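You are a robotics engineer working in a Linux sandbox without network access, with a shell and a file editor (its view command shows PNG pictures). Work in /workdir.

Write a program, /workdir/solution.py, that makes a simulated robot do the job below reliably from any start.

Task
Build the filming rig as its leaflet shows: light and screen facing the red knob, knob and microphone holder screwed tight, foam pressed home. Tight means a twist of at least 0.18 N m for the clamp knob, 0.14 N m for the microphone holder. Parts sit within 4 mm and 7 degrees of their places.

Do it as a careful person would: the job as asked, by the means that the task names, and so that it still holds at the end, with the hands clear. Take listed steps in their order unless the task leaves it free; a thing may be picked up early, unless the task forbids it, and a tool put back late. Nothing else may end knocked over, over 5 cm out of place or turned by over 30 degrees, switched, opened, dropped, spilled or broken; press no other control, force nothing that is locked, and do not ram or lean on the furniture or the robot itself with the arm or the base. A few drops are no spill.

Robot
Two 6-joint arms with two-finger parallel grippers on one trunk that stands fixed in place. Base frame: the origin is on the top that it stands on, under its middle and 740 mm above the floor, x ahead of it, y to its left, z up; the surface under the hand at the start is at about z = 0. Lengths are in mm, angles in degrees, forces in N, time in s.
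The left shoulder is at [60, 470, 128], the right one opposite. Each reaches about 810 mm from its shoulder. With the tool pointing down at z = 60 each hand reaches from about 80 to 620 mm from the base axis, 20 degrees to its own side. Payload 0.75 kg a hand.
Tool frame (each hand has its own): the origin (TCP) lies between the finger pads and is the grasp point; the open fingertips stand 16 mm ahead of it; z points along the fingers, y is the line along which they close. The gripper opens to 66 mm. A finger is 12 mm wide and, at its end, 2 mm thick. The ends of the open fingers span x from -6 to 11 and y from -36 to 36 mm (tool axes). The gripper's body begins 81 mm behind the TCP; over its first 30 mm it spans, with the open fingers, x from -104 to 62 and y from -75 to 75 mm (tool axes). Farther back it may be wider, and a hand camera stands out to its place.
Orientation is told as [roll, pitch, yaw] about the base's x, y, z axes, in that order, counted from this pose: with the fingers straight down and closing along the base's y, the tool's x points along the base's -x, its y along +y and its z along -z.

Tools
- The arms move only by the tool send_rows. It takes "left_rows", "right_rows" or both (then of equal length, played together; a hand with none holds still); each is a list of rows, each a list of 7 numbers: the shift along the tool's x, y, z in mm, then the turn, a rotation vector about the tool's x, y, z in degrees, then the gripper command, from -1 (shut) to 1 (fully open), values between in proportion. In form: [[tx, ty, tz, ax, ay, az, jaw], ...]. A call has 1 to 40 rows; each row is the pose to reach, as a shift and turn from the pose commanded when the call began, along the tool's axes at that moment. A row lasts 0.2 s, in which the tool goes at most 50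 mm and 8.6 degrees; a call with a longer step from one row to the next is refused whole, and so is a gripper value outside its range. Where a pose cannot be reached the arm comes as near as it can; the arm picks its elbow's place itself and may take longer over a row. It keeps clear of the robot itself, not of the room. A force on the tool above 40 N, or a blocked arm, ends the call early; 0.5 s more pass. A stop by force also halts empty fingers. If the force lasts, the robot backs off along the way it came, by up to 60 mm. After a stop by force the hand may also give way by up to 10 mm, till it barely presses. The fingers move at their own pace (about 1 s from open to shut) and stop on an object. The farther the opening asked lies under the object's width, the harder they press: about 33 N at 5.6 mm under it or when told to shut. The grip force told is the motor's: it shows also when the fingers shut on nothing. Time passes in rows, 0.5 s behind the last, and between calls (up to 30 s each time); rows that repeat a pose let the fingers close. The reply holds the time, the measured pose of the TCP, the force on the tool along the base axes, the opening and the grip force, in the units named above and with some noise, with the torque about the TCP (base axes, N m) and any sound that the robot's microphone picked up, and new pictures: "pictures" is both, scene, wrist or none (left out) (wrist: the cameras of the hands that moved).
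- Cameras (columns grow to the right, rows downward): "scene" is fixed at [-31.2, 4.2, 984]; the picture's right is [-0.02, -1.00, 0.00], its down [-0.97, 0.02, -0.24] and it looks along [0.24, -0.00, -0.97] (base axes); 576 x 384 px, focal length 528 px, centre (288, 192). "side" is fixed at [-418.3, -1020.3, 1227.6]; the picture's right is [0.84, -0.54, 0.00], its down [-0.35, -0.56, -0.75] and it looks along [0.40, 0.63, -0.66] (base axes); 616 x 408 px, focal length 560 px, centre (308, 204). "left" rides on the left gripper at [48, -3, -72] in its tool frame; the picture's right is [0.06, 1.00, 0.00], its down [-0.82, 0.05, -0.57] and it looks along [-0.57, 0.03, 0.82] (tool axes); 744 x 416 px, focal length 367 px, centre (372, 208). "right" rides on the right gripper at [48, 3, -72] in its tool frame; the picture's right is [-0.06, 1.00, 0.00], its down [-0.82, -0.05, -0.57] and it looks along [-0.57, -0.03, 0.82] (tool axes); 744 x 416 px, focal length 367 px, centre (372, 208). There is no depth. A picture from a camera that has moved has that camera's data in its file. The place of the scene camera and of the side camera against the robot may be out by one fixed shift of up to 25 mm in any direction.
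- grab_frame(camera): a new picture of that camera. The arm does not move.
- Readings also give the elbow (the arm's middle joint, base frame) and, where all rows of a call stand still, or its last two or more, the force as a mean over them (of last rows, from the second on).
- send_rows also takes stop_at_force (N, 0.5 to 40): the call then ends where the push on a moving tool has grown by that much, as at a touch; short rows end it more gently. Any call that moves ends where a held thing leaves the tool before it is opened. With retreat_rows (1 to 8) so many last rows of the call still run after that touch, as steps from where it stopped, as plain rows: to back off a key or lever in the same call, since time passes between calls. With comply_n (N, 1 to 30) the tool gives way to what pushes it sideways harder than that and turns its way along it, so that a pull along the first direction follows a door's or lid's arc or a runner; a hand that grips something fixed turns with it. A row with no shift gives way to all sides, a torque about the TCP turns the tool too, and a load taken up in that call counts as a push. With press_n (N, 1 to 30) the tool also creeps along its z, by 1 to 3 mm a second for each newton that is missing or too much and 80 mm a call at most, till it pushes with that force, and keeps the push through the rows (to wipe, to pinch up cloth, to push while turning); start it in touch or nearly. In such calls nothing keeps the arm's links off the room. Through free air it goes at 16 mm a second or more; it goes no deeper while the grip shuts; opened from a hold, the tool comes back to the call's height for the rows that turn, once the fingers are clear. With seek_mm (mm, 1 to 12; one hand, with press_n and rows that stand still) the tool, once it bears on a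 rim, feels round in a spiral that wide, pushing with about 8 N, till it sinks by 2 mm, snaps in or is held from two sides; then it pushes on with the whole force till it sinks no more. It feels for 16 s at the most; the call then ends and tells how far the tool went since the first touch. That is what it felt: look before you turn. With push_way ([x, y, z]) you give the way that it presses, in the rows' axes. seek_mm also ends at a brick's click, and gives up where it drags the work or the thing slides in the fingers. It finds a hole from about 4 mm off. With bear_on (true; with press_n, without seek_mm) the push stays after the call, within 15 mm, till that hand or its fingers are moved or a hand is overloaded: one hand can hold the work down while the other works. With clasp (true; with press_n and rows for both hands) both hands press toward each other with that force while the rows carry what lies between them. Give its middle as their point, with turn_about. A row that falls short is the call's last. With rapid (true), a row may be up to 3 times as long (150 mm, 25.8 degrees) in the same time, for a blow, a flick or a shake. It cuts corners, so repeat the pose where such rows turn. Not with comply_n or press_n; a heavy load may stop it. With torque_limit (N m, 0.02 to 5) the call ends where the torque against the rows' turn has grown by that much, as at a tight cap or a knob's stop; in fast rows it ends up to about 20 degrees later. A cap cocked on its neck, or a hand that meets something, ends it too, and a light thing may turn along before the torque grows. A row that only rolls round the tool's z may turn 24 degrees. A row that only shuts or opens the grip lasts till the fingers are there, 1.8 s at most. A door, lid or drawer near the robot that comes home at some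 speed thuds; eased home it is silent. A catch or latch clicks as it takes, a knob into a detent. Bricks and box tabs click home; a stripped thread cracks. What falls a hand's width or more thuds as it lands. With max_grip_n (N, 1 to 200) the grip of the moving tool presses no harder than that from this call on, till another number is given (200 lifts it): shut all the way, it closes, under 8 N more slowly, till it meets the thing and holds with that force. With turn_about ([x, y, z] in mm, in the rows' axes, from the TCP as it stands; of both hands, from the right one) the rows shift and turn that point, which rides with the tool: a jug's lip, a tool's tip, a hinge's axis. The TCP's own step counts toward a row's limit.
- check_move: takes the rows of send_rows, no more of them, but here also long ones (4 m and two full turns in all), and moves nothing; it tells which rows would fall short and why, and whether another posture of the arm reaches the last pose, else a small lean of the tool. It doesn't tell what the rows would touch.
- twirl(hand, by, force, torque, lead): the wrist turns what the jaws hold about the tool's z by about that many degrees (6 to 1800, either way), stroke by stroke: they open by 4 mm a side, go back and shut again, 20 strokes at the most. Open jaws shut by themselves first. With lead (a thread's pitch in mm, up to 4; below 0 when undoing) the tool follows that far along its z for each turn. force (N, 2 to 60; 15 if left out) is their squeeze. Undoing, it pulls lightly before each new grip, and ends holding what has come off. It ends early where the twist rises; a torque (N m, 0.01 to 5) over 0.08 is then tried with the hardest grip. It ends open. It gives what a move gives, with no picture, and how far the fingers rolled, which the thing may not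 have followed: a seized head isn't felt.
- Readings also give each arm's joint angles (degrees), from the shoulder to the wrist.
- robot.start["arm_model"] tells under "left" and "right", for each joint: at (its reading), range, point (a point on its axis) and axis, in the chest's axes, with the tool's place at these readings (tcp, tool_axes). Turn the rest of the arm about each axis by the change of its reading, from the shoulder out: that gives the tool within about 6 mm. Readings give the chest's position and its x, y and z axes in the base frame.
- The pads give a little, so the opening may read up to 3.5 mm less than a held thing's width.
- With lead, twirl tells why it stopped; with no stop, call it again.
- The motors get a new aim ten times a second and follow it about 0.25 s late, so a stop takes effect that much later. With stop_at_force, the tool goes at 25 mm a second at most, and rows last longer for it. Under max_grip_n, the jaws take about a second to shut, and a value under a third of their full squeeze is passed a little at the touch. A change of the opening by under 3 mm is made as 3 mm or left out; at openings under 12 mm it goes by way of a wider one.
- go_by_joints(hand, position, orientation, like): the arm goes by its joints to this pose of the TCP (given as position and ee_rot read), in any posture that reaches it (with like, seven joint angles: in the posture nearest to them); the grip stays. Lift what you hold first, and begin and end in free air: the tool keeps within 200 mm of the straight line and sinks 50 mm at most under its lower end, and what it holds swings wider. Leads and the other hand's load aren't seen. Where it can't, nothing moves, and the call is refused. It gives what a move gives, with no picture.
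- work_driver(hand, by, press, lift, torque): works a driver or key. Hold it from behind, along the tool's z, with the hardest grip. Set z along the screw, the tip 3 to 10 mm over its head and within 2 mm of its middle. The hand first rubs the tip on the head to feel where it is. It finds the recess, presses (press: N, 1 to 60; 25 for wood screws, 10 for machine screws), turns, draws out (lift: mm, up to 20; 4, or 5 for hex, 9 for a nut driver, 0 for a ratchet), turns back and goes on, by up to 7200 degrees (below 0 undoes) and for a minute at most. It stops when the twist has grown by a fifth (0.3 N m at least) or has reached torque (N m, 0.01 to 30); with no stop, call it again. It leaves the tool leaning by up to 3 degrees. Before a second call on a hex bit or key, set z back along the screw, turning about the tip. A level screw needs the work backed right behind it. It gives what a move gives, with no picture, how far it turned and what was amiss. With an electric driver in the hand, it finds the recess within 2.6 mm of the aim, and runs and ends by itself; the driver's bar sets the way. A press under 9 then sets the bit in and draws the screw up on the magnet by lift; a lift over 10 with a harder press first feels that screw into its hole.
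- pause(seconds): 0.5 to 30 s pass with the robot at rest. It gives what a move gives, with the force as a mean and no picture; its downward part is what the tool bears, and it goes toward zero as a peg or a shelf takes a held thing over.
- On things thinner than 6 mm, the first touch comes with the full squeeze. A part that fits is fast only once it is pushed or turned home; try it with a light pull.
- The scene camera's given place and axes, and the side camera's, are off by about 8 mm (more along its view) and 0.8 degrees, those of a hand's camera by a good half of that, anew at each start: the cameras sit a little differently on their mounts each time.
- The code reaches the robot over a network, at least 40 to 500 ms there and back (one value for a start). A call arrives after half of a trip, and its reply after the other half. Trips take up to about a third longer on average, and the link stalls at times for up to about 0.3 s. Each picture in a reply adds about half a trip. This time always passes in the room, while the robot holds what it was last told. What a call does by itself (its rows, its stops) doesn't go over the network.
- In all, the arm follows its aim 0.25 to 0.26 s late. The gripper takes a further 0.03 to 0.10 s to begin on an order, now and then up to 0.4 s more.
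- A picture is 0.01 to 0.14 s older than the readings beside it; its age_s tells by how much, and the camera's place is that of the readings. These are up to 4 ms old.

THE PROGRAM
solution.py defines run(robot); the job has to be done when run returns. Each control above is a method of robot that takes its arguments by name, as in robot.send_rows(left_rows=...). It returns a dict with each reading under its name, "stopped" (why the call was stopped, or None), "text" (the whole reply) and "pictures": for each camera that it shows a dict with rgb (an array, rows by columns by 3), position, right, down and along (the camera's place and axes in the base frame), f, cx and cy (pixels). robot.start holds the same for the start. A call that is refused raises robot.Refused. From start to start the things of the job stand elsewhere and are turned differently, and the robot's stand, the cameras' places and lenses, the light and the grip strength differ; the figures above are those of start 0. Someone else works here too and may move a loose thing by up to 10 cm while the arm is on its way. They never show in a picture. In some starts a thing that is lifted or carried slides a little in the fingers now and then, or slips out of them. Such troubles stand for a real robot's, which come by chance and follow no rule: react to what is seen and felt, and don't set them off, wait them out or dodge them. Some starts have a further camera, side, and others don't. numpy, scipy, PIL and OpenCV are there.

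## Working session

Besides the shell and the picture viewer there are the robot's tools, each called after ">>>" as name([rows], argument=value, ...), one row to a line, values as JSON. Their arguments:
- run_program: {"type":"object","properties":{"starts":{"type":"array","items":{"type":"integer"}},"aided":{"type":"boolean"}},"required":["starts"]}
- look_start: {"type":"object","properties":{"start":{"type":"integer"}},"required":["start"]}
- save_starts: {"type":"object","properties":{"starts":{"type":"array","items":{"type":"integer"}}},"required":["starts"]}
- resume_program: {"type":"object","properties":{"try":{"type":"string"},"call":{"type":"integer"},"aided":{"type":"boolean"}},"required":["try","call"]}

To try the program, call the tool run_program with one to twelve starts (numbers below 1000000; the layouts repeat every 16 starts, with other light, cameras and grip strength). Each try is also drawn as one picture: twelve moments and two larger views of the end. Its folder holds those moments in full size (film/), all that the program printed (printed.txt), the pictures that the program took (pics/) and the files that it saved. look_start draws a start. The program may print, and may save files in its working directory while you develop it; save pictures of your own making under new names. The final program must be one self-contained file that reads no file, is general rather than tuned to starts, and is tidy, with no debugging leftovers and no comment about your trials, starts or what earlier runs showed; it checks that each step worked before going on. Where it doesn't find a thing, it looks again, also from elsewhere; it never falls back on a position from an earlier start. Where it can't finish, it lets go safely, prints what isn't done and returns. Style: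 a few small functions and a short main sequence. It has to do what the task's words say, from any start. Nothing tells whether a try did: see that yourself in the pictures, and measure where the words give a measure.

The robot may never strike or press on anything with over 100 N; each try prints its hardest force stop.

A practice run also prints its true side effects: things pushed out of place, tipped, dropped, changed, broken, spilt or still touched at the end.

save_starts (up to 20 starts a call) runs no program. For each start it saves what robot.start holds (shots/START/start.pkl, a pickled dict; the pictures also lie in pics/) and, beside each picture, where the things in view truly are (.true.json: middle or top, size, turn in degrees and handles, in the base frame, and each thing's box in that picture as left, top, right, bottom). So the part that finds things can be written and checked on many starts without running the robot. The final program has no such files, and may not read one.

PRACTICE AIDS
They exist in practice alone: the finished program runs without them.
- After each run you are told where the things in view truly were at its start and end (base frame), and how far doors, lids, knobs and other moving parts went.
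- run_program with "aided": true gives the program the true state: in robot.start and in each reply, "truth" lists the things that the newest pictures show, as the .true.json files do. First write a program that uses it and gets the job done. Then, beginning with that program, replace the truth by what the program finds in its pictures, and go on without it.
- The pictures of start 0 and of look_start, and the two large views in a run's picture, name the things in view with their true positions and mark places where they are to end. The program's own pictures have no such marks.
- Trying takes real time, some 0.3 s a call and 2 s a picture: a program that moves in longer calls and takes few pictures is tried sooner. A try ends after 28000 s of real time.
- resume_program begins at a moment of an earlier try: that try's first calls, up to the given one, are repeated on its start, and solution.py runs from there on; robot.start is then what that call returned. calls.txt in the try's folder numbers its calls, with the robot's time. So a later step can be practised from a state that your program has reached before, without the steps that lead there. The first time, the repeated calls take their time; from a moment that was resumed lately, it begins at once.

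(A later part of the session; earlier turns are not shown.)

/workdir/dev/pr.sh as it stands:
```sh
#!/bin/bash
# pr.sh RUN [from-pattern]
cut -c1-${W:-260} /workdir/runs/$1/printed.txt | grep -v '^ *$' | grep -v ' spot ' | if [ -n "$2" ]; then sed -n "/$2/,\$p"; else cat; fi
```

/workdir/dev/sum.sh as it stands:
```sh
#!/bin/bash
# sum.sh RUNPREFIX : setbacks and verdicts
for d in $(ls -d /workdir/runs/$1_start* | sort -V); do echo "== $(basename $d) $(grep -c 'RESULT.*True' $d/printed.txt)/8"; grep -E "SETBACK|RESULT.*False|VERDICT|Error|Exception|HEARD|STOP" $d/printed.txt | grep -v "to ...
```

>>> run_program(starts=[5,6,7,8,9,10,11,14], aided=true)

```text
start 5: the program ran to its end; ended at 1373 s after 562 calls; force stops 0; side effects: none; picture: runs/031_start5/film.png
truly, at the start (base frame, mm): filming rig base middle [244.0, -46.0, 22.0], turned -17.0 degrees; square post middle [395.0, 157.0, 60.0], turned -76.0 degrees; ring light middle [510.0, 236.0, 104.0], turned -76.0 degrees; phone cradle middle [335.0, -429.0, 17.0], turned 73.0 degrees; phone middle [446.0, 220.0, 47.0], turned -76.0 degrees; microphone middle [209.0, 176.0, 45.0], turned -174.0 degrees; clamp knob middle [199.0, -340.0, 13.0], turned -170.0 degrees; microphone holder middle [445.0, -130.0, 14.0], turned 45.0 degrees; foam cover middle [431.0, -383.0, 21.0], turned -78.0 degrees; leaflet middle [618.0, -175.0, 133.0], turned -90.0 degrees; parts board middle [446.0, 220.0, 20.0], turned -76.0 degrees
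truly, at the end (base frame, mm): filming rig base middle [245.0, -46.0, 22.0], turned -16.0 degrees; square post middle [229.0, 9.0, 64.0], turned -107.0 degrees; ring light middle [229.0, 8.0, 175.0], turned -17.0 degrees; phone cradle middle [208.0, -66.0, 33.0], turned -16.0 degrees; phone middle [216.0, -39.0, 57.0], turned -16.0 degrees; microphone middle [333.0, -72.0, 101.0], turned -87.0 degrees; clamp knob middle [201.0, -88.0, 35.0], turned 116.0 degrees; microphone holder middle [333.0, -72.0, 48.0], turned -62.0 degrees; foam cover middle [333.0, -72.0, 139.0], turned 5.0 degrees; parts board middle [446.0, 220.0, 20.0], turned -76.0 degrees

start 6: the program ran to its end; ended at 1282 s after 597 calls; force stops 1, the hardest at 42 N; side effects: none; picture: runs/031_start6/film.png
truly, at the start (base frame, mm): filming rig base middle [188.0, -101.0, 22.0], turned -64.0 degrees; square post middle [385.0, 166.0, 60.0], turned -61.0 degrees; ring light middle [475.0, 272.0, 104.0], turned -61.0 degrees; phone cradle middle [456.0, 30.0, 17.0], turned 57.0 degrees; phone middle [418.0, 241.0, 47.0], turned -61.0 degrees; microphone middle [244.0, 254.0, 45.0], turned 5.0 degrees; clamp knob middle [326.0, -414.0, 13.0], turned 54.0 degrees; microphone holder middle [392.0, -71.0, 14.0], turned 97.0 degrees; foam cover middle [196.0, -296.0, 21.0], turned 85.0 degrees; parts board middle [418.0, 241.0, 20.0], turned -61.0 degrees; leaflet middle [628.0, -160.0, 133.0], turned -87.0 degrees
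truly, at the end (base frame, mm): filming rig base middle [190.0, -98.0, 22.0], turned -66.0 degrees; square post middle [222.0, -51.0, 64.0], turned -156.0 degrees; ring light middle [222.0, -51.0, 175.0], turned -66.0 degrees; phone cradle middle [151.0, -82.0, 33.0], turned -66.0 degrees; phone middle [177.0, -71.0, 57.0], turned -66.0 degrees; clamp knob middle [131.0, -91.0, 35.0], turned 53.0 degrees; microphone holder middle [228.0, -182.0, 48.0], turned 166.0 degrees; foam cover middle [227.0, -182.0, 139.0], turned 90.0 degrees; parts board middle [418.0, 241.0, 20.0], turned -61.0 degrees; label feeder middle [260.0, 808.0, 38.0], turned -90.0 degrees

start 7: the program ran to its end; ended at 1522 s after 759 calls; force stops 1, the hardest at 40 N; side effects: none; picture: runs/031_start7/film.png
truly, at the start (base frame, mm): filming rig base middle [234.0, -31.0, 22.0], turned 176.0 degrees; square post middle [364.0, 168.0, 60.0], turned -69.0 degrees; ring light middle [468.0, 260.0, 104.0], turned -69.0 degrees; phone cradle middle [305.0, -421.0, 17.0], turned 46.0 degrees; phone middle [407.0, 237.0, 47.0], turned -69.0 degrees; microphone middle [229.0, 204.0, 45.0], turned 3.0 degrees; clamp knob middle [108.0, -256.0, 13.0], turned 178.0 degrees; microphone holder middle [385.0, -171.0, 14.0], turned -50.0 degrees; foam cover middle [415.0, -313.0, 21.0], turned -145.0 degrees; parts board middle [407.0, 237.0, 20.0], turned -69.0 degrees; leaflet middle [601.0, -126.0, 133.0], turned -92.0 degrees
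truly, at the end (base frame, mm): filming rig base middle [235.0, -30.0, 22.0], turned 176.0 degrees; square post middle [262.0, -80.0, 64.0], turned 176.0 degrees; ring light middle [261.0, -80.0, 175.0], turned 176.0 degrees; phone cradle middle [266.0, -3.0, 33.0], turned 176.0 degrees; phone middle [266.0, -31.0, 57.0], turned 176.0 degrees; microphone middle [144.0, -24.0, 101.0], turned 74.0 degrees; clamp knob middle [269.0, 20.0, 35.0], turned -57.0 degrees; microphone holder middle [143.0, -24.0, 48.0], turned -63.0 degrees; foam cover middle [144.0, -24.0, 139.0], turned -73.0 degrees; parts board middle [405.0, 237.0, 20.0], turned -69.0 degrees; label feeder middle [260.0, 808.0, 38.0], turned -90.0 degrees

start 8: the program ran to its end; ended at 1207 s after 582 calls; force stops 0; side effects: none; picture: runs/031_start8/film.png
truly, at the start (base frame, mm): filming rig base middle [211.0, -48.0, 22.0], turned 9.0 degrees; square post middle [218.0, 136.0, 60.0], turned -94.0 degrees; ring light middle [351.0, 177.0, 104.0], turned -94.0 degrees; phone cradle middle [146.0, -277.0, 17.0], turned -56.0 degrees; phone middle [287.0, 181.0, 47.0], turned -94.0 degrees; microphone middle [147.0, 112.0, 45.0], turned -156.0 degrees; clamp knob middle [366.0, -392.0, 13.0], turned -177.0 degrees; microphone holder middle [262.0, -262.0, 14.0], turned 103.0 degrees; foam cover middle [326.0, -269.0, 21.0], turned -4.0 degrees; parts board middle [287.0, 181.0, 20.0], turned -94.0 degrees; leaflet middle [528.0, -139.0, 133.0], turned -89.0 degrees
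truly, at the end (base frame, mm): filming rig base middle [211.0, -49.0, 22.0], turned 9.0 degrees; square post middle [174.0, -5.0, 64.0], turned -81.0 degrees; ring light middle [174.0, -5.0, 175.0], turned 9.0 degrees; phone cradle middle [186.0, -82.0, 33.0], turned 8.0 degrees; phone middle [183.0, -54.0, 57.0], turned 8.0 degrees; microphone middle [302.0, -35.0, 101.0], turned -132.0 degrees; clamp knob middle [189.0, -104.0, 35.0], turned 166.0 degrees; microphone holder middle [302.0, -35.0, 48.0], turned 176.0 degrees; foam cover middle [302.0, -35.0, 139.0], turned -100.0 degrees; parts board middle [284.0, 182.0, 20.0], turned -94.0 degrees

start 9: the program ran to its end; ended at 1211 s after 567 calls; force stops 0; side effects: none; picture: runs/031_start9/film.png
truly, at the start (base frame, mm): filming rig base middle [352.0, -18.0, 22.0], turned -96.0 degrees; square post middle [384.0, 221.0, 60.0], turned -105.0 degrees; ring light middle [523.0, 237.0, 104.0], turned -105.0 degrees; phone cradle middle [180.0, -127.0, 17.0], turned -162.0 degrees; phone middle [460.0, 253.0, 47.0], turned -105.0 degrees; microphone middle [511.0, 70.0, 45.0], turned 65.0 degrees; clamp knob middle [281.0, -371.0, 13.0], turned 63.0 degrees; microphone holder middle [308.0, -427.0, 14.0], turned 179.0 degrees; foam cover middle [375.0, -250.0, 21.0], turned -118.0 degrees; parts board middle [460.0, 253.0, 20.0], turned -105.0 degrees; leaflet middle [608.0, -236.0, 133.0], turned -86.0 degrees
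truly, at the end (base frame, mm): filming rig base middle [352.0, -18.0, 22.0], turned -96.0 degrees; square post middle [402.0, 6.0, 64.0], turned 84.0 degrees; ring light middle [402.0, 6.0, 175.0], turned -96.0 degrees; phone cradle middle [326.0, 15.0, 33.0], turned -97.0 degrees; phone middle [353.0, 12.0, 57.0], turned -96.0 degrees; microphone middle [342.0, -110.0, 101.0], turned 134.0 degrees; clamp knob middle [303.0, 17.0, 35.0], turned -74.0 degrees; microphone holder middle [342.0, -110.0, 48.0], turned 172.0 degrees; foam cover middle [342.0, -110.0, 139.0], turned -142.0 degrees; parts board middle [460.0, 253.0, 20.0], turned -105.0 degrees

start 10: the program ran to its end; ended at 1475 s after 646 calls; force stops 0; side effects: none; picture: runs/031_start10/film.png
truly, at the start (base frame, mm): filming rig base middle [288.0, -129.0, 22.0], turned -31.0 degrees; square post middle [279.0, 87.0, 60.0], turned -61.0 degrees; ring light middle [369.0, 193.0, 104.0], turned -61.0 degrees; phone cradle middle [276.0, -388.0, 17.0], turned -66.0 degrees; phone middle [312.0, 162.0, 47.0], turned -61.0 degrees; microphone middle [532.0, 236.0, 45.0], turned 21.0 degrees; clamp knob middle [473.0, -86.0, 13.0], turned -141.0 degrees; microphone holder middle [365.0, -473.0, 14.0], turned 65.0 degrees; foam cover middle [433.0, -310.0, 21.0], turned -63.0 degrees; parts board middle [312.0, 162.0, 20.0], turned -61.0 degrees; leaflet middle [631.0, -183.0, 133.0], turned -89.0 degrees
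truly, at the end (base frame, mm): filming rig base middle [288.0, -130.0, 22.0], turned -31.0 degrees; square post middle [287.0, -73.0, 64.0], turned -121.0 degrees; ring light middle [286.0, -73.0, 175.0], turned -31.0 degrees; phone cradle middle [247.0, -140.0, 33.0], turned -31.0 degrees; phone middle [261.0, -115.0, 57.0], turned -31.0 degrees; microphone middle [367.0, -177.0, 101.0], turned 156.0 degrees; clamp knob middle [235.0, -159.0, 35.0], turned -62.0 degrees; microphone holder middle [367.0, -177.0, 48.0], turned 158.0 degrees; foam cover middle [367.0, -177.0, 139.0], turned -135.0 degrees; label feeder middle [260.0, 808.0, 38.0], turned -90.0 degrees

start 11: the program ran to its end; ended at 1310 s after 601 calls; force stops 0; side effects: none; picture: runs/031_start11/film.png
truly, at the start (base frame, mm): filming rig base middle [270.0, -79.0, 22.0], turned 18.0 degrees; square post middle [358.0, 242.0, 60.0], turned -123.0 degrees; ring light middle [495.0, 213.0, 104.0], turned -123.0 degrees; phone cradle middle [216.0, -286.0, 17.0], turned -36.0 degrees; phone middle [440.0, 248.0, 47.0], turned -123.0 degrees; microphone middle [212.0, 200.0, 45.0], turned 35.0 degrees; clamp knob middle [428.0, -313.0, 13.0], turned 176.0 degrees; microphone holder middle [336.0, -268.0, 14.0], turned 25.0 degrees; foam cover middle [417.0, -249.0, 21.0], turned -103.0 degrees; parts board middle [440.0, 248.0, 20.0], turned -123.0 degrees; leaflet middle [585.0, -288.0, 133.0], turned -93.0 degrees
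truly, at the end (base frame, mm): filming rig base middle [271.0, -80.0, 22.0], turned 19.0 degrees; square post middle [227.0, -44.0, 64.0], turned 18.0 degrees; ring light middle [227.0, -44.0, 175.0], turned 18.0 degrees; phone cradle middle [252.0, -117.0, 33.0], turned 19.0 degrees; phone middle [242.0, -90.0, 57.0], turned 19.0 degrees; microphone middle [358.0, -50.0, 101.0], turned -94.0 degrees; clamp knob middle [259.0, -138.0, 35.0], turned 75.0 degrees; microphone holder middle [358.0, -50.0, 48.0], turned -70.0 degrees; foam cover middle [358.0, -50.0, 139.0], turned 170.0 degrees; parts board middle [440.0, 249.0, 20.0], turned -123.0 degrees; leaflet middle [585.0, -288.0, 133.0], turned -93.0 degrees

start 14: the program ran to its end; ended at 1364 s after 652 calls; force stops 0; side effects: none; picture: runs/031_start14/film.png
truly, at the start (base frame, mm): filming rig base middle [210.0, 9.0, 22.0], turned 24.0 degrees; square post middle [400.0, 287.0, 60.0], turned -109.0 degrees; ring light middle [539.0, 293.0, 104.0], turned -109.0 degrees; phone cradle middle [428.0, -241.0, 17.0], turned 143.0 degrees; phone middle [477.0, 314.0, 47.0], turned -109.0 degrees; microphone middle [395.0, 190.0, 15.0], turned -22.0 degrees; clamp knob middle [203.0, -232.0, 13.0], turned 95.0 degrees; microphone holder middle [460.0, 134.0, 14.0], turned 106.0 degrees; foam cover middle [473.0, -68.0, 21.0], turned -136.0 degrees; label feeder middle [260.0, 908.0, 38.0], turned -90.0 degrees; leaflet middle [627.0, -45.0, 133.0], turned -92.0 degrees
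truly, at the end (base frame, mm): filming rig base middle [209.0, 9.0, 22.0], turned 24.0 degrees; square post middle [163.0, 40.0, 64.0], turned 24.0 degrees; ring light middle [163.0, 40.0, 175.0], turned 24.0 degrees; phone cradle middle [193.0, -31.0, 33.0], turned 24.0 degrees; phone middle [181.0, -5.0, 57.0], turned 24.0 degrees; microphone middle [294.0, 46.0, 101.0], turned -62.0 degrees; clamp knob middle [203.0, -51.0, 35.0], turned -11.0 degrees; microphone holder middle [294.0, 46.0, 48.0], turned 81.0 degrees; foam cover middle [294.0, 46.0, 139.0], turned -132.0 degrees; parts board middle [476.0, 314.0, 20.0], turned -108.0 degrees
```

```bash
cd /workdir; N=12 dev/sum.sh 031
```

```text
== 031_start5 8/8
[489 1213s] SETBACK the foam isn't where it was
[562 1372s] VERDICT crad [0. 0. 0.] t0 y0 knob [-1. -1.  0.] t0 y0 hold [ 0. -1.  0.] t0 y0 post [-1.  0.  0.] t0 y-1 ring [ 0. -1.  1.] t0 y-1 phon [ 0. -1.  0.] t0 y0 micr [ 0. -1.  1.] t0 y0 foam [ 0. -1.  0.] t0 y0
== 031_start6 8/8
[149 356s] STOP send_rows stopped in row 8 (right hand): the force on the tool passed its limit at 42 N (the readings are from after the
[149 356s] SETBACK the right hand stopped in row 8 (right hand): the force on the tool passed its limit at 42 N (the readings are from after the stop); the commanded pose is now the measured one
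[543 1194s] STOP send_rows stopped in row 2 (right hand): the held thing left the tool; the commanded pose is now the measured one
[597 1282s] VERDICT crad [0. 0. 0.] t0 y0 knob [0. 1. 0.] t0 y0 hold [0. 1. 0.] t0 y0 post [0. 0. 0.] t0 y0 ring [0. 0. 1.] t0 y0 phon [0. 0. 0.] t0 y0 micr [0. 0. 1.] t0 y0 foam [0. 0. 0.] t0 y0
== 031_start7 8/8
[203 516s] STOP send_rows stopped in row 12 (left hand): the force on the tool passed its limit at 40 N (the readings are from after the
[209 522s] STOP send_rows stopped in row 1 (left hand): the held thing left the tool; the commanded pose is now the measured one
[209 522s] SETBACK the left hand stopped in row 1 (left hand): the held thing left the tool; the commanded pose is now the measured one
[703 1435s] STOP send_rows stopped in row 2 (right hand): the held thing left the tool; the commanded pose is now the measured one
[759 1522s] VERDICT crad [1. 0. 0.] t0 y0 knob [0. 0. 0.] t0 y0 hold [0. 0. 0.] t0 y0 post [0. 0. 0.] t0 y0 ring [1. 0. 1.] t0 y0 phon [-1. -1.  0.] t0 y0 micr [-1.  0.  1.] t0 y0 foam [-1.  0.  0.] t0 y0
== 031_start8 8/8
[582 1206s] VERDICT crad [0. 1. 0.] t0 y-1 knob [0. 1. 0.] t0 y0 hold [0. 0. 0.] t0 y0 post [0. 1. 0.] t0 y0 ring [0. 1. 1.] t0 y0 phon [2. 0. 0.] t0 y-1 micr [0. 0. 1.] t0 y0 foam [0. 0. 0.] t0 y0
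== 031_start9 8/8
[515 1128s] STOP send_rows stopped in row 2 (right hand): the held thing left the tool; the commanded pose is now the measured one
[567 1210s] VERDICT crad [0. 0. 0.] t0 y-1 knob [0. 0. 0.] t0 y0 hold [1. 0. 0.] t0 y0 post [ 1. -1.  0.] t0 y0 ring [ 1. -1.  1.] t0 y0 phon [ 0. -2.  0.] t0 y0 micr [1. 0. 1.] t0 y0 foam [1. 0. 0.] t0 y0
== 031_start10 8/8
[47 140s] SETBACK the cradle isn't where it was
[565 1323s] STOP send_rows stopped in row 2 (right hand): the held thing left the tool; the commanded pose is now the measured one
[566 1324s] STOP send_rows stopped in row 3 (right hand): the held thing left the tool; the commanded pose is now the measured one
[566 1324s] SETBACK the right hand stopped in row 3 (right hand): the held thing left the tool; the commanded pose is now the measured one
[567 1326s] STOP send_rows stopped in row 2 (right hand): the held thing left the tool; the commanded pose is now the measured one
[568 1327s] STOP send_rows stopped in row 3 (right hand): the held thing left the tool; the commanded pose is now the measured one
[568 1327s] SETBACK the right hand stopped in row 3 (right hand): the held thing left the tool; the commanded pose is now the measured one
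[589 1380s] STOP send_rows stopped in row 2 (right hand): the held thing left the tool; the commanded pose is now the measured one
[646 1475s] VERDICT crad [0. 0. 0.] t0 y0 knob [0. 0. 0.] t0 y0 hold [0. 0. 0.] t0 y0 post [0. 0. 0.] t0 y0 ring [-1.  0.  1.] t0 y0 phon [-1. -1.  0.] t0 y0 micr [0. 0. 1.] t0 y0 foam [0. 0. 0.] t0 y0
== 031_start11 8/8
[601 1310s] VERDICT crad [0. 1. 0.] t0 y0 knob [0. 1. 0.] t0 y0 hold [0. 0. 0.] t0 y0 post [0. 0. 0.] t0 y-1 ring [0. 0. 1.] t0 y-1 phon [-1.  0.  0.] t0 y0 micr [0. 0. 1.] t0 y0 foam [0. 0. 0.] t0 y0
== 031_start14 8/8
[652 1364s] VERDICT crad [-1. -1.  0.] t0 y0 knob [0. 0. 0.] t0 y0 hold [ 1. -1.  0.] t0 y0 post [ 1. -1.  0.] t0 y0 ring [ 1. -1.  1.] t0 y0 phon [-1. -1.  0.] t0 y0 micr [ 1. -1.  1.] t0 y0 foam [ 1. -1.  0.] t0 y0
```

```bash
cd /workdir && W=170 dev/pr.sh 031_start6 "screw" | grep -v "pic \|trials" | sed '/RESULT knob/q' | head -40; echo; W=170 dev/pr.sh 031_start7 "screw" | grep -v "pic \|trials" | sed '/RESULT knob/q' | head -48
```

```text
[115 257s] screw right 5600.0 -140 140
[120 273s]   settle 1 [ 0.9  -0.02  0.14] [ 0.02 -0.    0.06  0.07 -0.05  0.07]
[122 276s] at grasp [ 1.16  1.92  1.34 -0.23  0.09  0.36] [1.1 1.  3.9]
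[126 288s] stroke 25.7 140.32 -0.02 [-0.1  1.7  3.7] 49.54
[129 298s]   height 5.73 [ 187.67 -100.09   -0.7     0.      0.    -64.2 ]
[130 300s]   settle 1 [-0.42 -0.67  0.27] [-0.02  0.04  0.03  0.09 -0.12  0.06]
[134 312s] stroke 25.6 139.11 0.07 [-1.5  1.1  7. ] 47.8
[137 322s]   height 4.96 [ 187.4  -100.24   -0.7     0.      0.    -64.23]
[138 325s]   settle 1 [ 0.54 -0.53 -1.95] [ 0.02  0.01 -0.15  0.11  0.15  0.03]
[142 337s] stroke 23.9 140.01 0.1 [-2.3 -1.   3.2] 44.94
[145 346s]   height 4.17 [ 187.58 -100.25   -0.7     0.      0.    -64.18]
[149 356s] STOP send_rows stopped in row 8 (right hand): the force on the tool passed its limit at 42 N (the readings are from after the
Setback: the right hand stopped in row 8 (right hand): the force on the tool passed its limit at 42 N (the readings are from after the stop); the commanded pose is now th
[149 356s] SETBACK the right hand stopped in row 8 (right hand): the force on the tool passed its limit at 42 N (the readings are from after the stop); the commanded pose
[154 360s] inspect knob [-0.08 -0.    3.86  0.07 -0.29  0.  ] [0.28 0.33 0.63 0.46 0.48 0.6 ]
[154 360s] screw right 5600.0 -140 140
[159 370s]   settle 3 [0.6  0.62 1.81] [-0.15  0.87  0.27 -0.08 -0.07 -0.16]
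[161 373s] at grasp [-0.09  0.1   1.09  0.17 -0.05 -0.08] [1.4 2.4 4.2]
[165 384s] stroke 25.6 139.12 0.05 [ 0.8 -3.1  8.8] 46.84
[168 394s]   height 3.37 [ 187.62 -100.22   -0.7     0.      0.    -64.09]
[173 406s]   settle 5 [-0.77  0.47  0.64] [ 0.01  0.94  0.18 -0.01 -0.07  0.03]
[177 418s] stroke 25.9 139.5 0.06 [-1.  -1.7  9.6] 48.77
[180 427s]   height 2.76 [ 187.53 -100.14   -0.7     0.      0.    -64.12]
[181 430s]   settle 1 [ 0.55  0.21 -1.42] [0.04 0.84 0.15 0.01 0.05 0.08]
[185 442s] stroke 25.4 139.69 0.06 [-0.9  0.8  2.8] 46.09
[188 451s]   height 1.92 [ 187.52 -100.24   -0.7     0.      0.    -64.12]
[191 459s]   settle 3 [ 0.5  -0.81  0.67] [-0.03  0.75  0.45  0.06 -0.12  0.08]
[195 470s] stroke 25.2 139.49 0.08 [-1.6 -2.   6.4] 47.07
[198 480s]   height 1.22 [ 187.64 -100.15   -0.7     0.      0.    -64.09]
[201 487s]   settle 3 [-0.    0.81  0.63] [0.08 0.88 0.03 0.14 0.01 0.1 ]
[205 498s] STOP send_rows stopped in row 15 (right hand): the torque grew by the amount asked; the commanded pose is now the measured on
[205 498s] stroke 25.4 99.22 -0.24 [ 0.2 -1.6 -0.7] 47.74
[209 502s]   nips [0.   0.18 0.38 0.39] 24.7
[212 511s]   height 0.67 [ 187.63 -100.17   -0.7     0.      0.    -64.08]
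[214 516s]   settle 2 [0.47 0.61 0.65] [ 0.03  0.85  0.24  0.09 -0.05  0.87]
[216 518s] stroke 25.2 -140.6 0.05 [-0.3  3.5  6.5] 47.98
[220 522s]   nips [0.25 0.27 0.33 0.3 ] 25.6
[224 526s] inspect knob [-0.18 -0.05  0.23  0.15 -0.07  0.  ] [0.28 0.33 0.61 0.45 0.48 0.6 ]
[224 526s] errors base [-1.  0. -0.] crad [-2. -0. -1.] knob [-1.  1. -0.] boar [-1.  2.  0.] post [-1.  2. -1.] ring [-1.  2. -1.] phon [-1.  2.  0.] hold [-1.  2. -0.] 
[224 526s] RESULT knob True

[115 258s] screw left 5600.0 -140 140
[122 281s]   settle 2 [-0.08  0.13  1.01] [ 0.04  0.12 -0.26  0.06  0.22  0.01]
[124 284s] at grasp [-0.76 -1.04  0.34 -0.    0.17 -0.26] [ 0.5 -2.2  3.9]
[128 295s] stroke 25.8 139.29 0.09 [-4.3  5.6  3.7] 48.79
[131 306s]   height 5.69 [234.36 -34.2   -0.7    0.     0.   175.84]
[134 313s]   settle 3 [-0.68 -0.3   0.15] [-0.06  0.03 -0.09  0.11  0.03 -0.17]
[138 325s] stroke 23.7 139.48 0.06 [-1.6 -0.2  4. ] 45.73
[141 335s]   height 5.01 [234.4  -34.25  -0.7    0.     0.   175.85]
[142 338s]   settle 1 [-0.36 -0.23 -0.47] [-0.    0.04 -0.16  0.01  0.13 -0.06]
[146 350s] stroke 24.2 139.3 0.05 [-2.   2.1 -0.1] 45.65
[149 359s]   height 4.36 [234.38 -34.06  -0.7    0.     0.   175.88]
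[151 364s]   settle 2 [ 0.25 -0.29 -0.49] [-0.05  0.04 -0.06  0.01 -0.03 -0.06]
[155 376s] stroke 25.9 139.37 0.06 [ 0.1 -3.1  8.6] 46.31
[158 387s]   height 3.69 [234.62 -34.23  -0.7    0.     0.   175.89]
[160 392s]   settle 2 [-0.46  0.26  0.48] [-0.12  0.22 -0.46  0.    0.37 -0.11]
[164 403s] stroke 25.6 139.28 0.03 [-3.7  5.5  4.6] 46.13
[167 414s]   height 2.92 [234.44 -34.22  -0.7    0.     0.   175.87]
[169 418s]   settle 2 [ 0.09 -0.31 -0.23] [-0.07  0.1  -0.23  0.04  0.23 -0.21]
[173 430s] stroke 25.3 139.3 0.04 [ 3.6 -7.5 12.4] 45.54
[176 441s]   height 2.11 [234.36 -34.18  -0.7    0.     0.   175.84]
[177 444s]   settle 1 [ 0.19 -0.41 -0.42] [-0.08  0.02 -0.12  0.07  0.17 -0.15]
[181 455s] stroke 25.8 139.3 0.02 [-0.9 -2.3  5.3] 45.88
[184 465s]   height 1.33 [234.43 -34.13  -0.7    0.     0.   175.85]
[189 477s]   settle 5 [0.31 0.16 0.01] [-0.13  0.11 -0.34 -0.    0.18 -0.15]
[193 490s] stroke 22.7 138.89 0.16 [ 4.5 -6.7  3. ] 46.77
[196 500s]   height 0.84 [234.08 -32.71  -0.7    0.     0.   176.47]
[200 509s]   settle 4 [-0.75 -0.55  1.31] [ 0.02  0.14 -0.35 -0.15  0.3   0.  ]
[203 516s] STOP send_rows stopped in row 12 (left hand): the force on the tool passed its limit at 40 N (the readings are from after the
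[203 516s] stroke 12.3 -66.6 -0.03 [ 1.6 -4.4  4. ] 46.06
[209 522s] STOP send_rows stopped in row 1 (left hand): the held thing left the tool; the commanded pose is now the measured one
Setback: the left hand stopped in row 1 (left hand): the held thing left the tool; the commanded pose is now the measured one.
[209 522s] SETBACK the left hand stopped in row 1 (left hand): the held thing left the tool; the commanded pose is now the measured one
[214 527s] inspect knob [ 0.2   0.13  0.54  0.33 -0.33 -0.  ] [0.31 0.29 0.54 0.49 0.37 0.6 ]
[214 527s] screw left 5600.0 -140 140
[218 537s]   settle 2 [0.3  0.58 0.39] [ 0.12  1.18  0.11 -0.17  0.15  0.05]
[220 540s] at grasp [ 0.52  0.2  -0.44 -0.11 -0.32  0.13] [ 0.8 -3.7  4.2]
[223 543s] STOP send_rows stopped in row 3 (left hand): the torque grew by the amount asked; the commanded pose is now the measured one
[223 543s] stroke 25.5 -135.29 -0.1 [ 0.8 -2.5  0.1] 45.52
[230 550s]   nips [0.12 0.21 0.27 0.28 0.27 0.34 0.32] 20.3
[233 552s]   height 0.47 [235.39 -33.7   -0.7    0.     0.   175.89]
[236 559s]   settle 3 [ 0.25  0.5  -1.17] [-0.04  0.94  0.27 -0.22 -0.34  0.69]
[238 562s] stroke 25.3 -140.41 -0.03 [-0.4 -1.2  3.7] 47.63
[244 568s]   nips [0.23 0.25 0.24 0.28 0.32 0.32] 20.2
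[248 571s] inspect knob [-0.    0.01  0.58  0.04 -0.1  -0.  ] [0.28 0.33 0.64 0.46 0.51 0.6 ]
[248 571s] errors base [ 0. -3. -0.] crad [ 0. -3. -1.] knob [ 0. -4. -0.] boar [ 3. -4.  0.] post [ 2. -5. -1.] ring [ 2. -5. -1.] phon [ 2. -4.  0.] hold [ 0. -5. -0.] 
[248 571s] RESULT knob True
```

```bash
cd /workdir && W=170 dev/pr.sh 031_start10 "CHECKPOINT foam" | grep -v "trials\|^Setback" | head -36; W=170 dev/pr.sh 031_start5 "CHECKPOINT foam" | grep -v "^Setback" | head -12; grep -h "gripped foam" runs/031*/printed.txt
```

```text
[556 1299s] CHECKPOINT foam
[556 1299s] plan foam 9 14 [2.4] 2.39
[556 1299s] leg right [  3.    0.   26.5   0.  180.    0. ] [ 371.85 -175.98  117.3 ]
  pic 136 right base 1.00/32 foam 1.00/122
[562 1318s]   settle 2 [ 0.6  -0.46 -0.32] [ 0.04  0.15 -0.28 -0.14  0.3   0.17]
  pic 137 right base 1.00/29 foam 1.00/136
[564 1321s] at grasp [-1.27  1.18 -1.27 -0.12  0.2  -0.26] [1.4 0.5 3.2]
[565 1323s] STOP send_rows stopped in row 2 (right hand): the held thing left the tool; the commanded pose is now the measured one
[565 1323s] gripped foam 33.3 42 3.2
[566 1324s] STOP send_rows stopped in row 3 (right hand): the held thing left the tool; the commanded pose is now the measured one
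[566 1324s] SETBACK the right hand stopped in row 3 (right hand): the held thing left the tool; the commanded pose is now the measured one
[567 1326s] STOP send_rows stopped in row 2 (right hand): the held thing left the tool; the commanded pose is now the measured one
[568 1327s] STOP send_rows stopped in row 3 (right hand): the held thing left the tool; the commanded pose is now the measured one
[568 1327s] SETBACK the right hand stopped in row 3 (right hand): the held thing left the tool; the commanded pose is now the measured one
  pic 138 right base 1.00/23
  pic 139 right base 0.67/35 micr 0.24/68
  pic 140 right base 0.77/68 hold 0.36/45 micr 0.22/118
[583 1363s]     seat foam [ 371.85 -175.95  119.3 ] [-8.03  8.94  0.  ] 0.1
[583 1363s] find foam 0.84 [ 443.94 -306.54    0.  ] [0. 0. 0.]
  pic 141 scene foam 1.00/24
  pic 142 side foam 1.00/21
[583 1363s] plan foam 9 14 [2.5] 2.45
[583 1363s] leg right [ -3.    0.   26.5 180.    0.    0. ] [ 366.3  -172.61  117.3 ]
  pic 143 right foam 1.00/123
[586 1375s]   settle 1 [ 0.6  -0.09 -0.12] [ 0.05  0.13 -0.26 -0.11  0.34  0.13]
  pic 144 right foam 1.00/136
[588 1378s] at grasp [-0.94  0.36 -1.58 -0.07 -0.19  0.22] [1.1 0.  4.2]
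[589 1380s] STOP send_rows stopped in row 2 (right hand): the held thing left the tool; the commanded pose is now the measured one
[589 1380s] gripped foam 30.4 42 4.7
  pic 145 right foam 1.00/170
[591 1382s] lifted [ 1.33  0.03 -1.46  0.07 -1.01  0.64] 30.4
[592 1387s] vantage left 13 3.55 [409.19 -47.5  220.75]
  pic 146 left base 0.96/184 crad 0.96/108 hold 0.87/85 post 0.92/32 ring 0.79/240!16 phon 0.95/41 micr 0.94/110 foam 1.00/57
  pic 147 left base 1.00/177 crad 0.93/108 hold 0.94/84 post 0.96/31 ring 0.81/241 phon 0.95/43 micr 0.91/110 foam 0.98/55
  pic 148 right base 0.97/98 crad 1.00/41 knob 0.98/76 hold 0.86/58 phon 1.00/17 micr 0.95/81 foam 0.99/167
[596 1395s] hover [-5.43 -0.41 51.    0.67 -0.62  0.13] in hand [  3.84   0.04  25.33  88.46 155.74   0.73]
[485 1200s] CHECKPOINT foam
[485 1200s] plan foam 9 20 [2.4] 2.42
[485 1200s] leg right [  3.    0.   26.5   0.  180.    0. ] [335.52 -69.36 117.3 ]
  pic 129 right foam 0.17/108!22
  trials 0.00 0.00 0.16 0.11
[489 1213s] SETBACK the foam isn't where it was
  pic 130 right base 1.00/43 crad 0.58/51 phon 0.42/15
  pic 132 right boar 0.95/96
[503 1245s]     seat foam [335.52 -69.36 119.3 ] [11.12 16.6   0.  ] 0.12
[503 1245s] find foam 0.86 [ 496.92 -419.52    0.  ] [0. 0. 0.]
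  pic 131 right foam 0.00/47
  pic 132 right foam 0.05/47
[565 1323s] gripped foam 33.3 42 3.2
[589 1380s] gripped foam 30.4 42 4.7
[547 1225s] gripped foam 33.0 42 4.4
[559 1209s] gripped foam 33.0 42 4.1
[509 1265s] gripped foam 33.2 42 4.7
[543 1194s] gripped foam 32.0 42 4.7
[703 1435s] gripped foam 33.7 42 3.0
[526 1127s] gripped foam 33.6 42 4.6
[515 1128s] gripped foam 31.3 42 6.9
```

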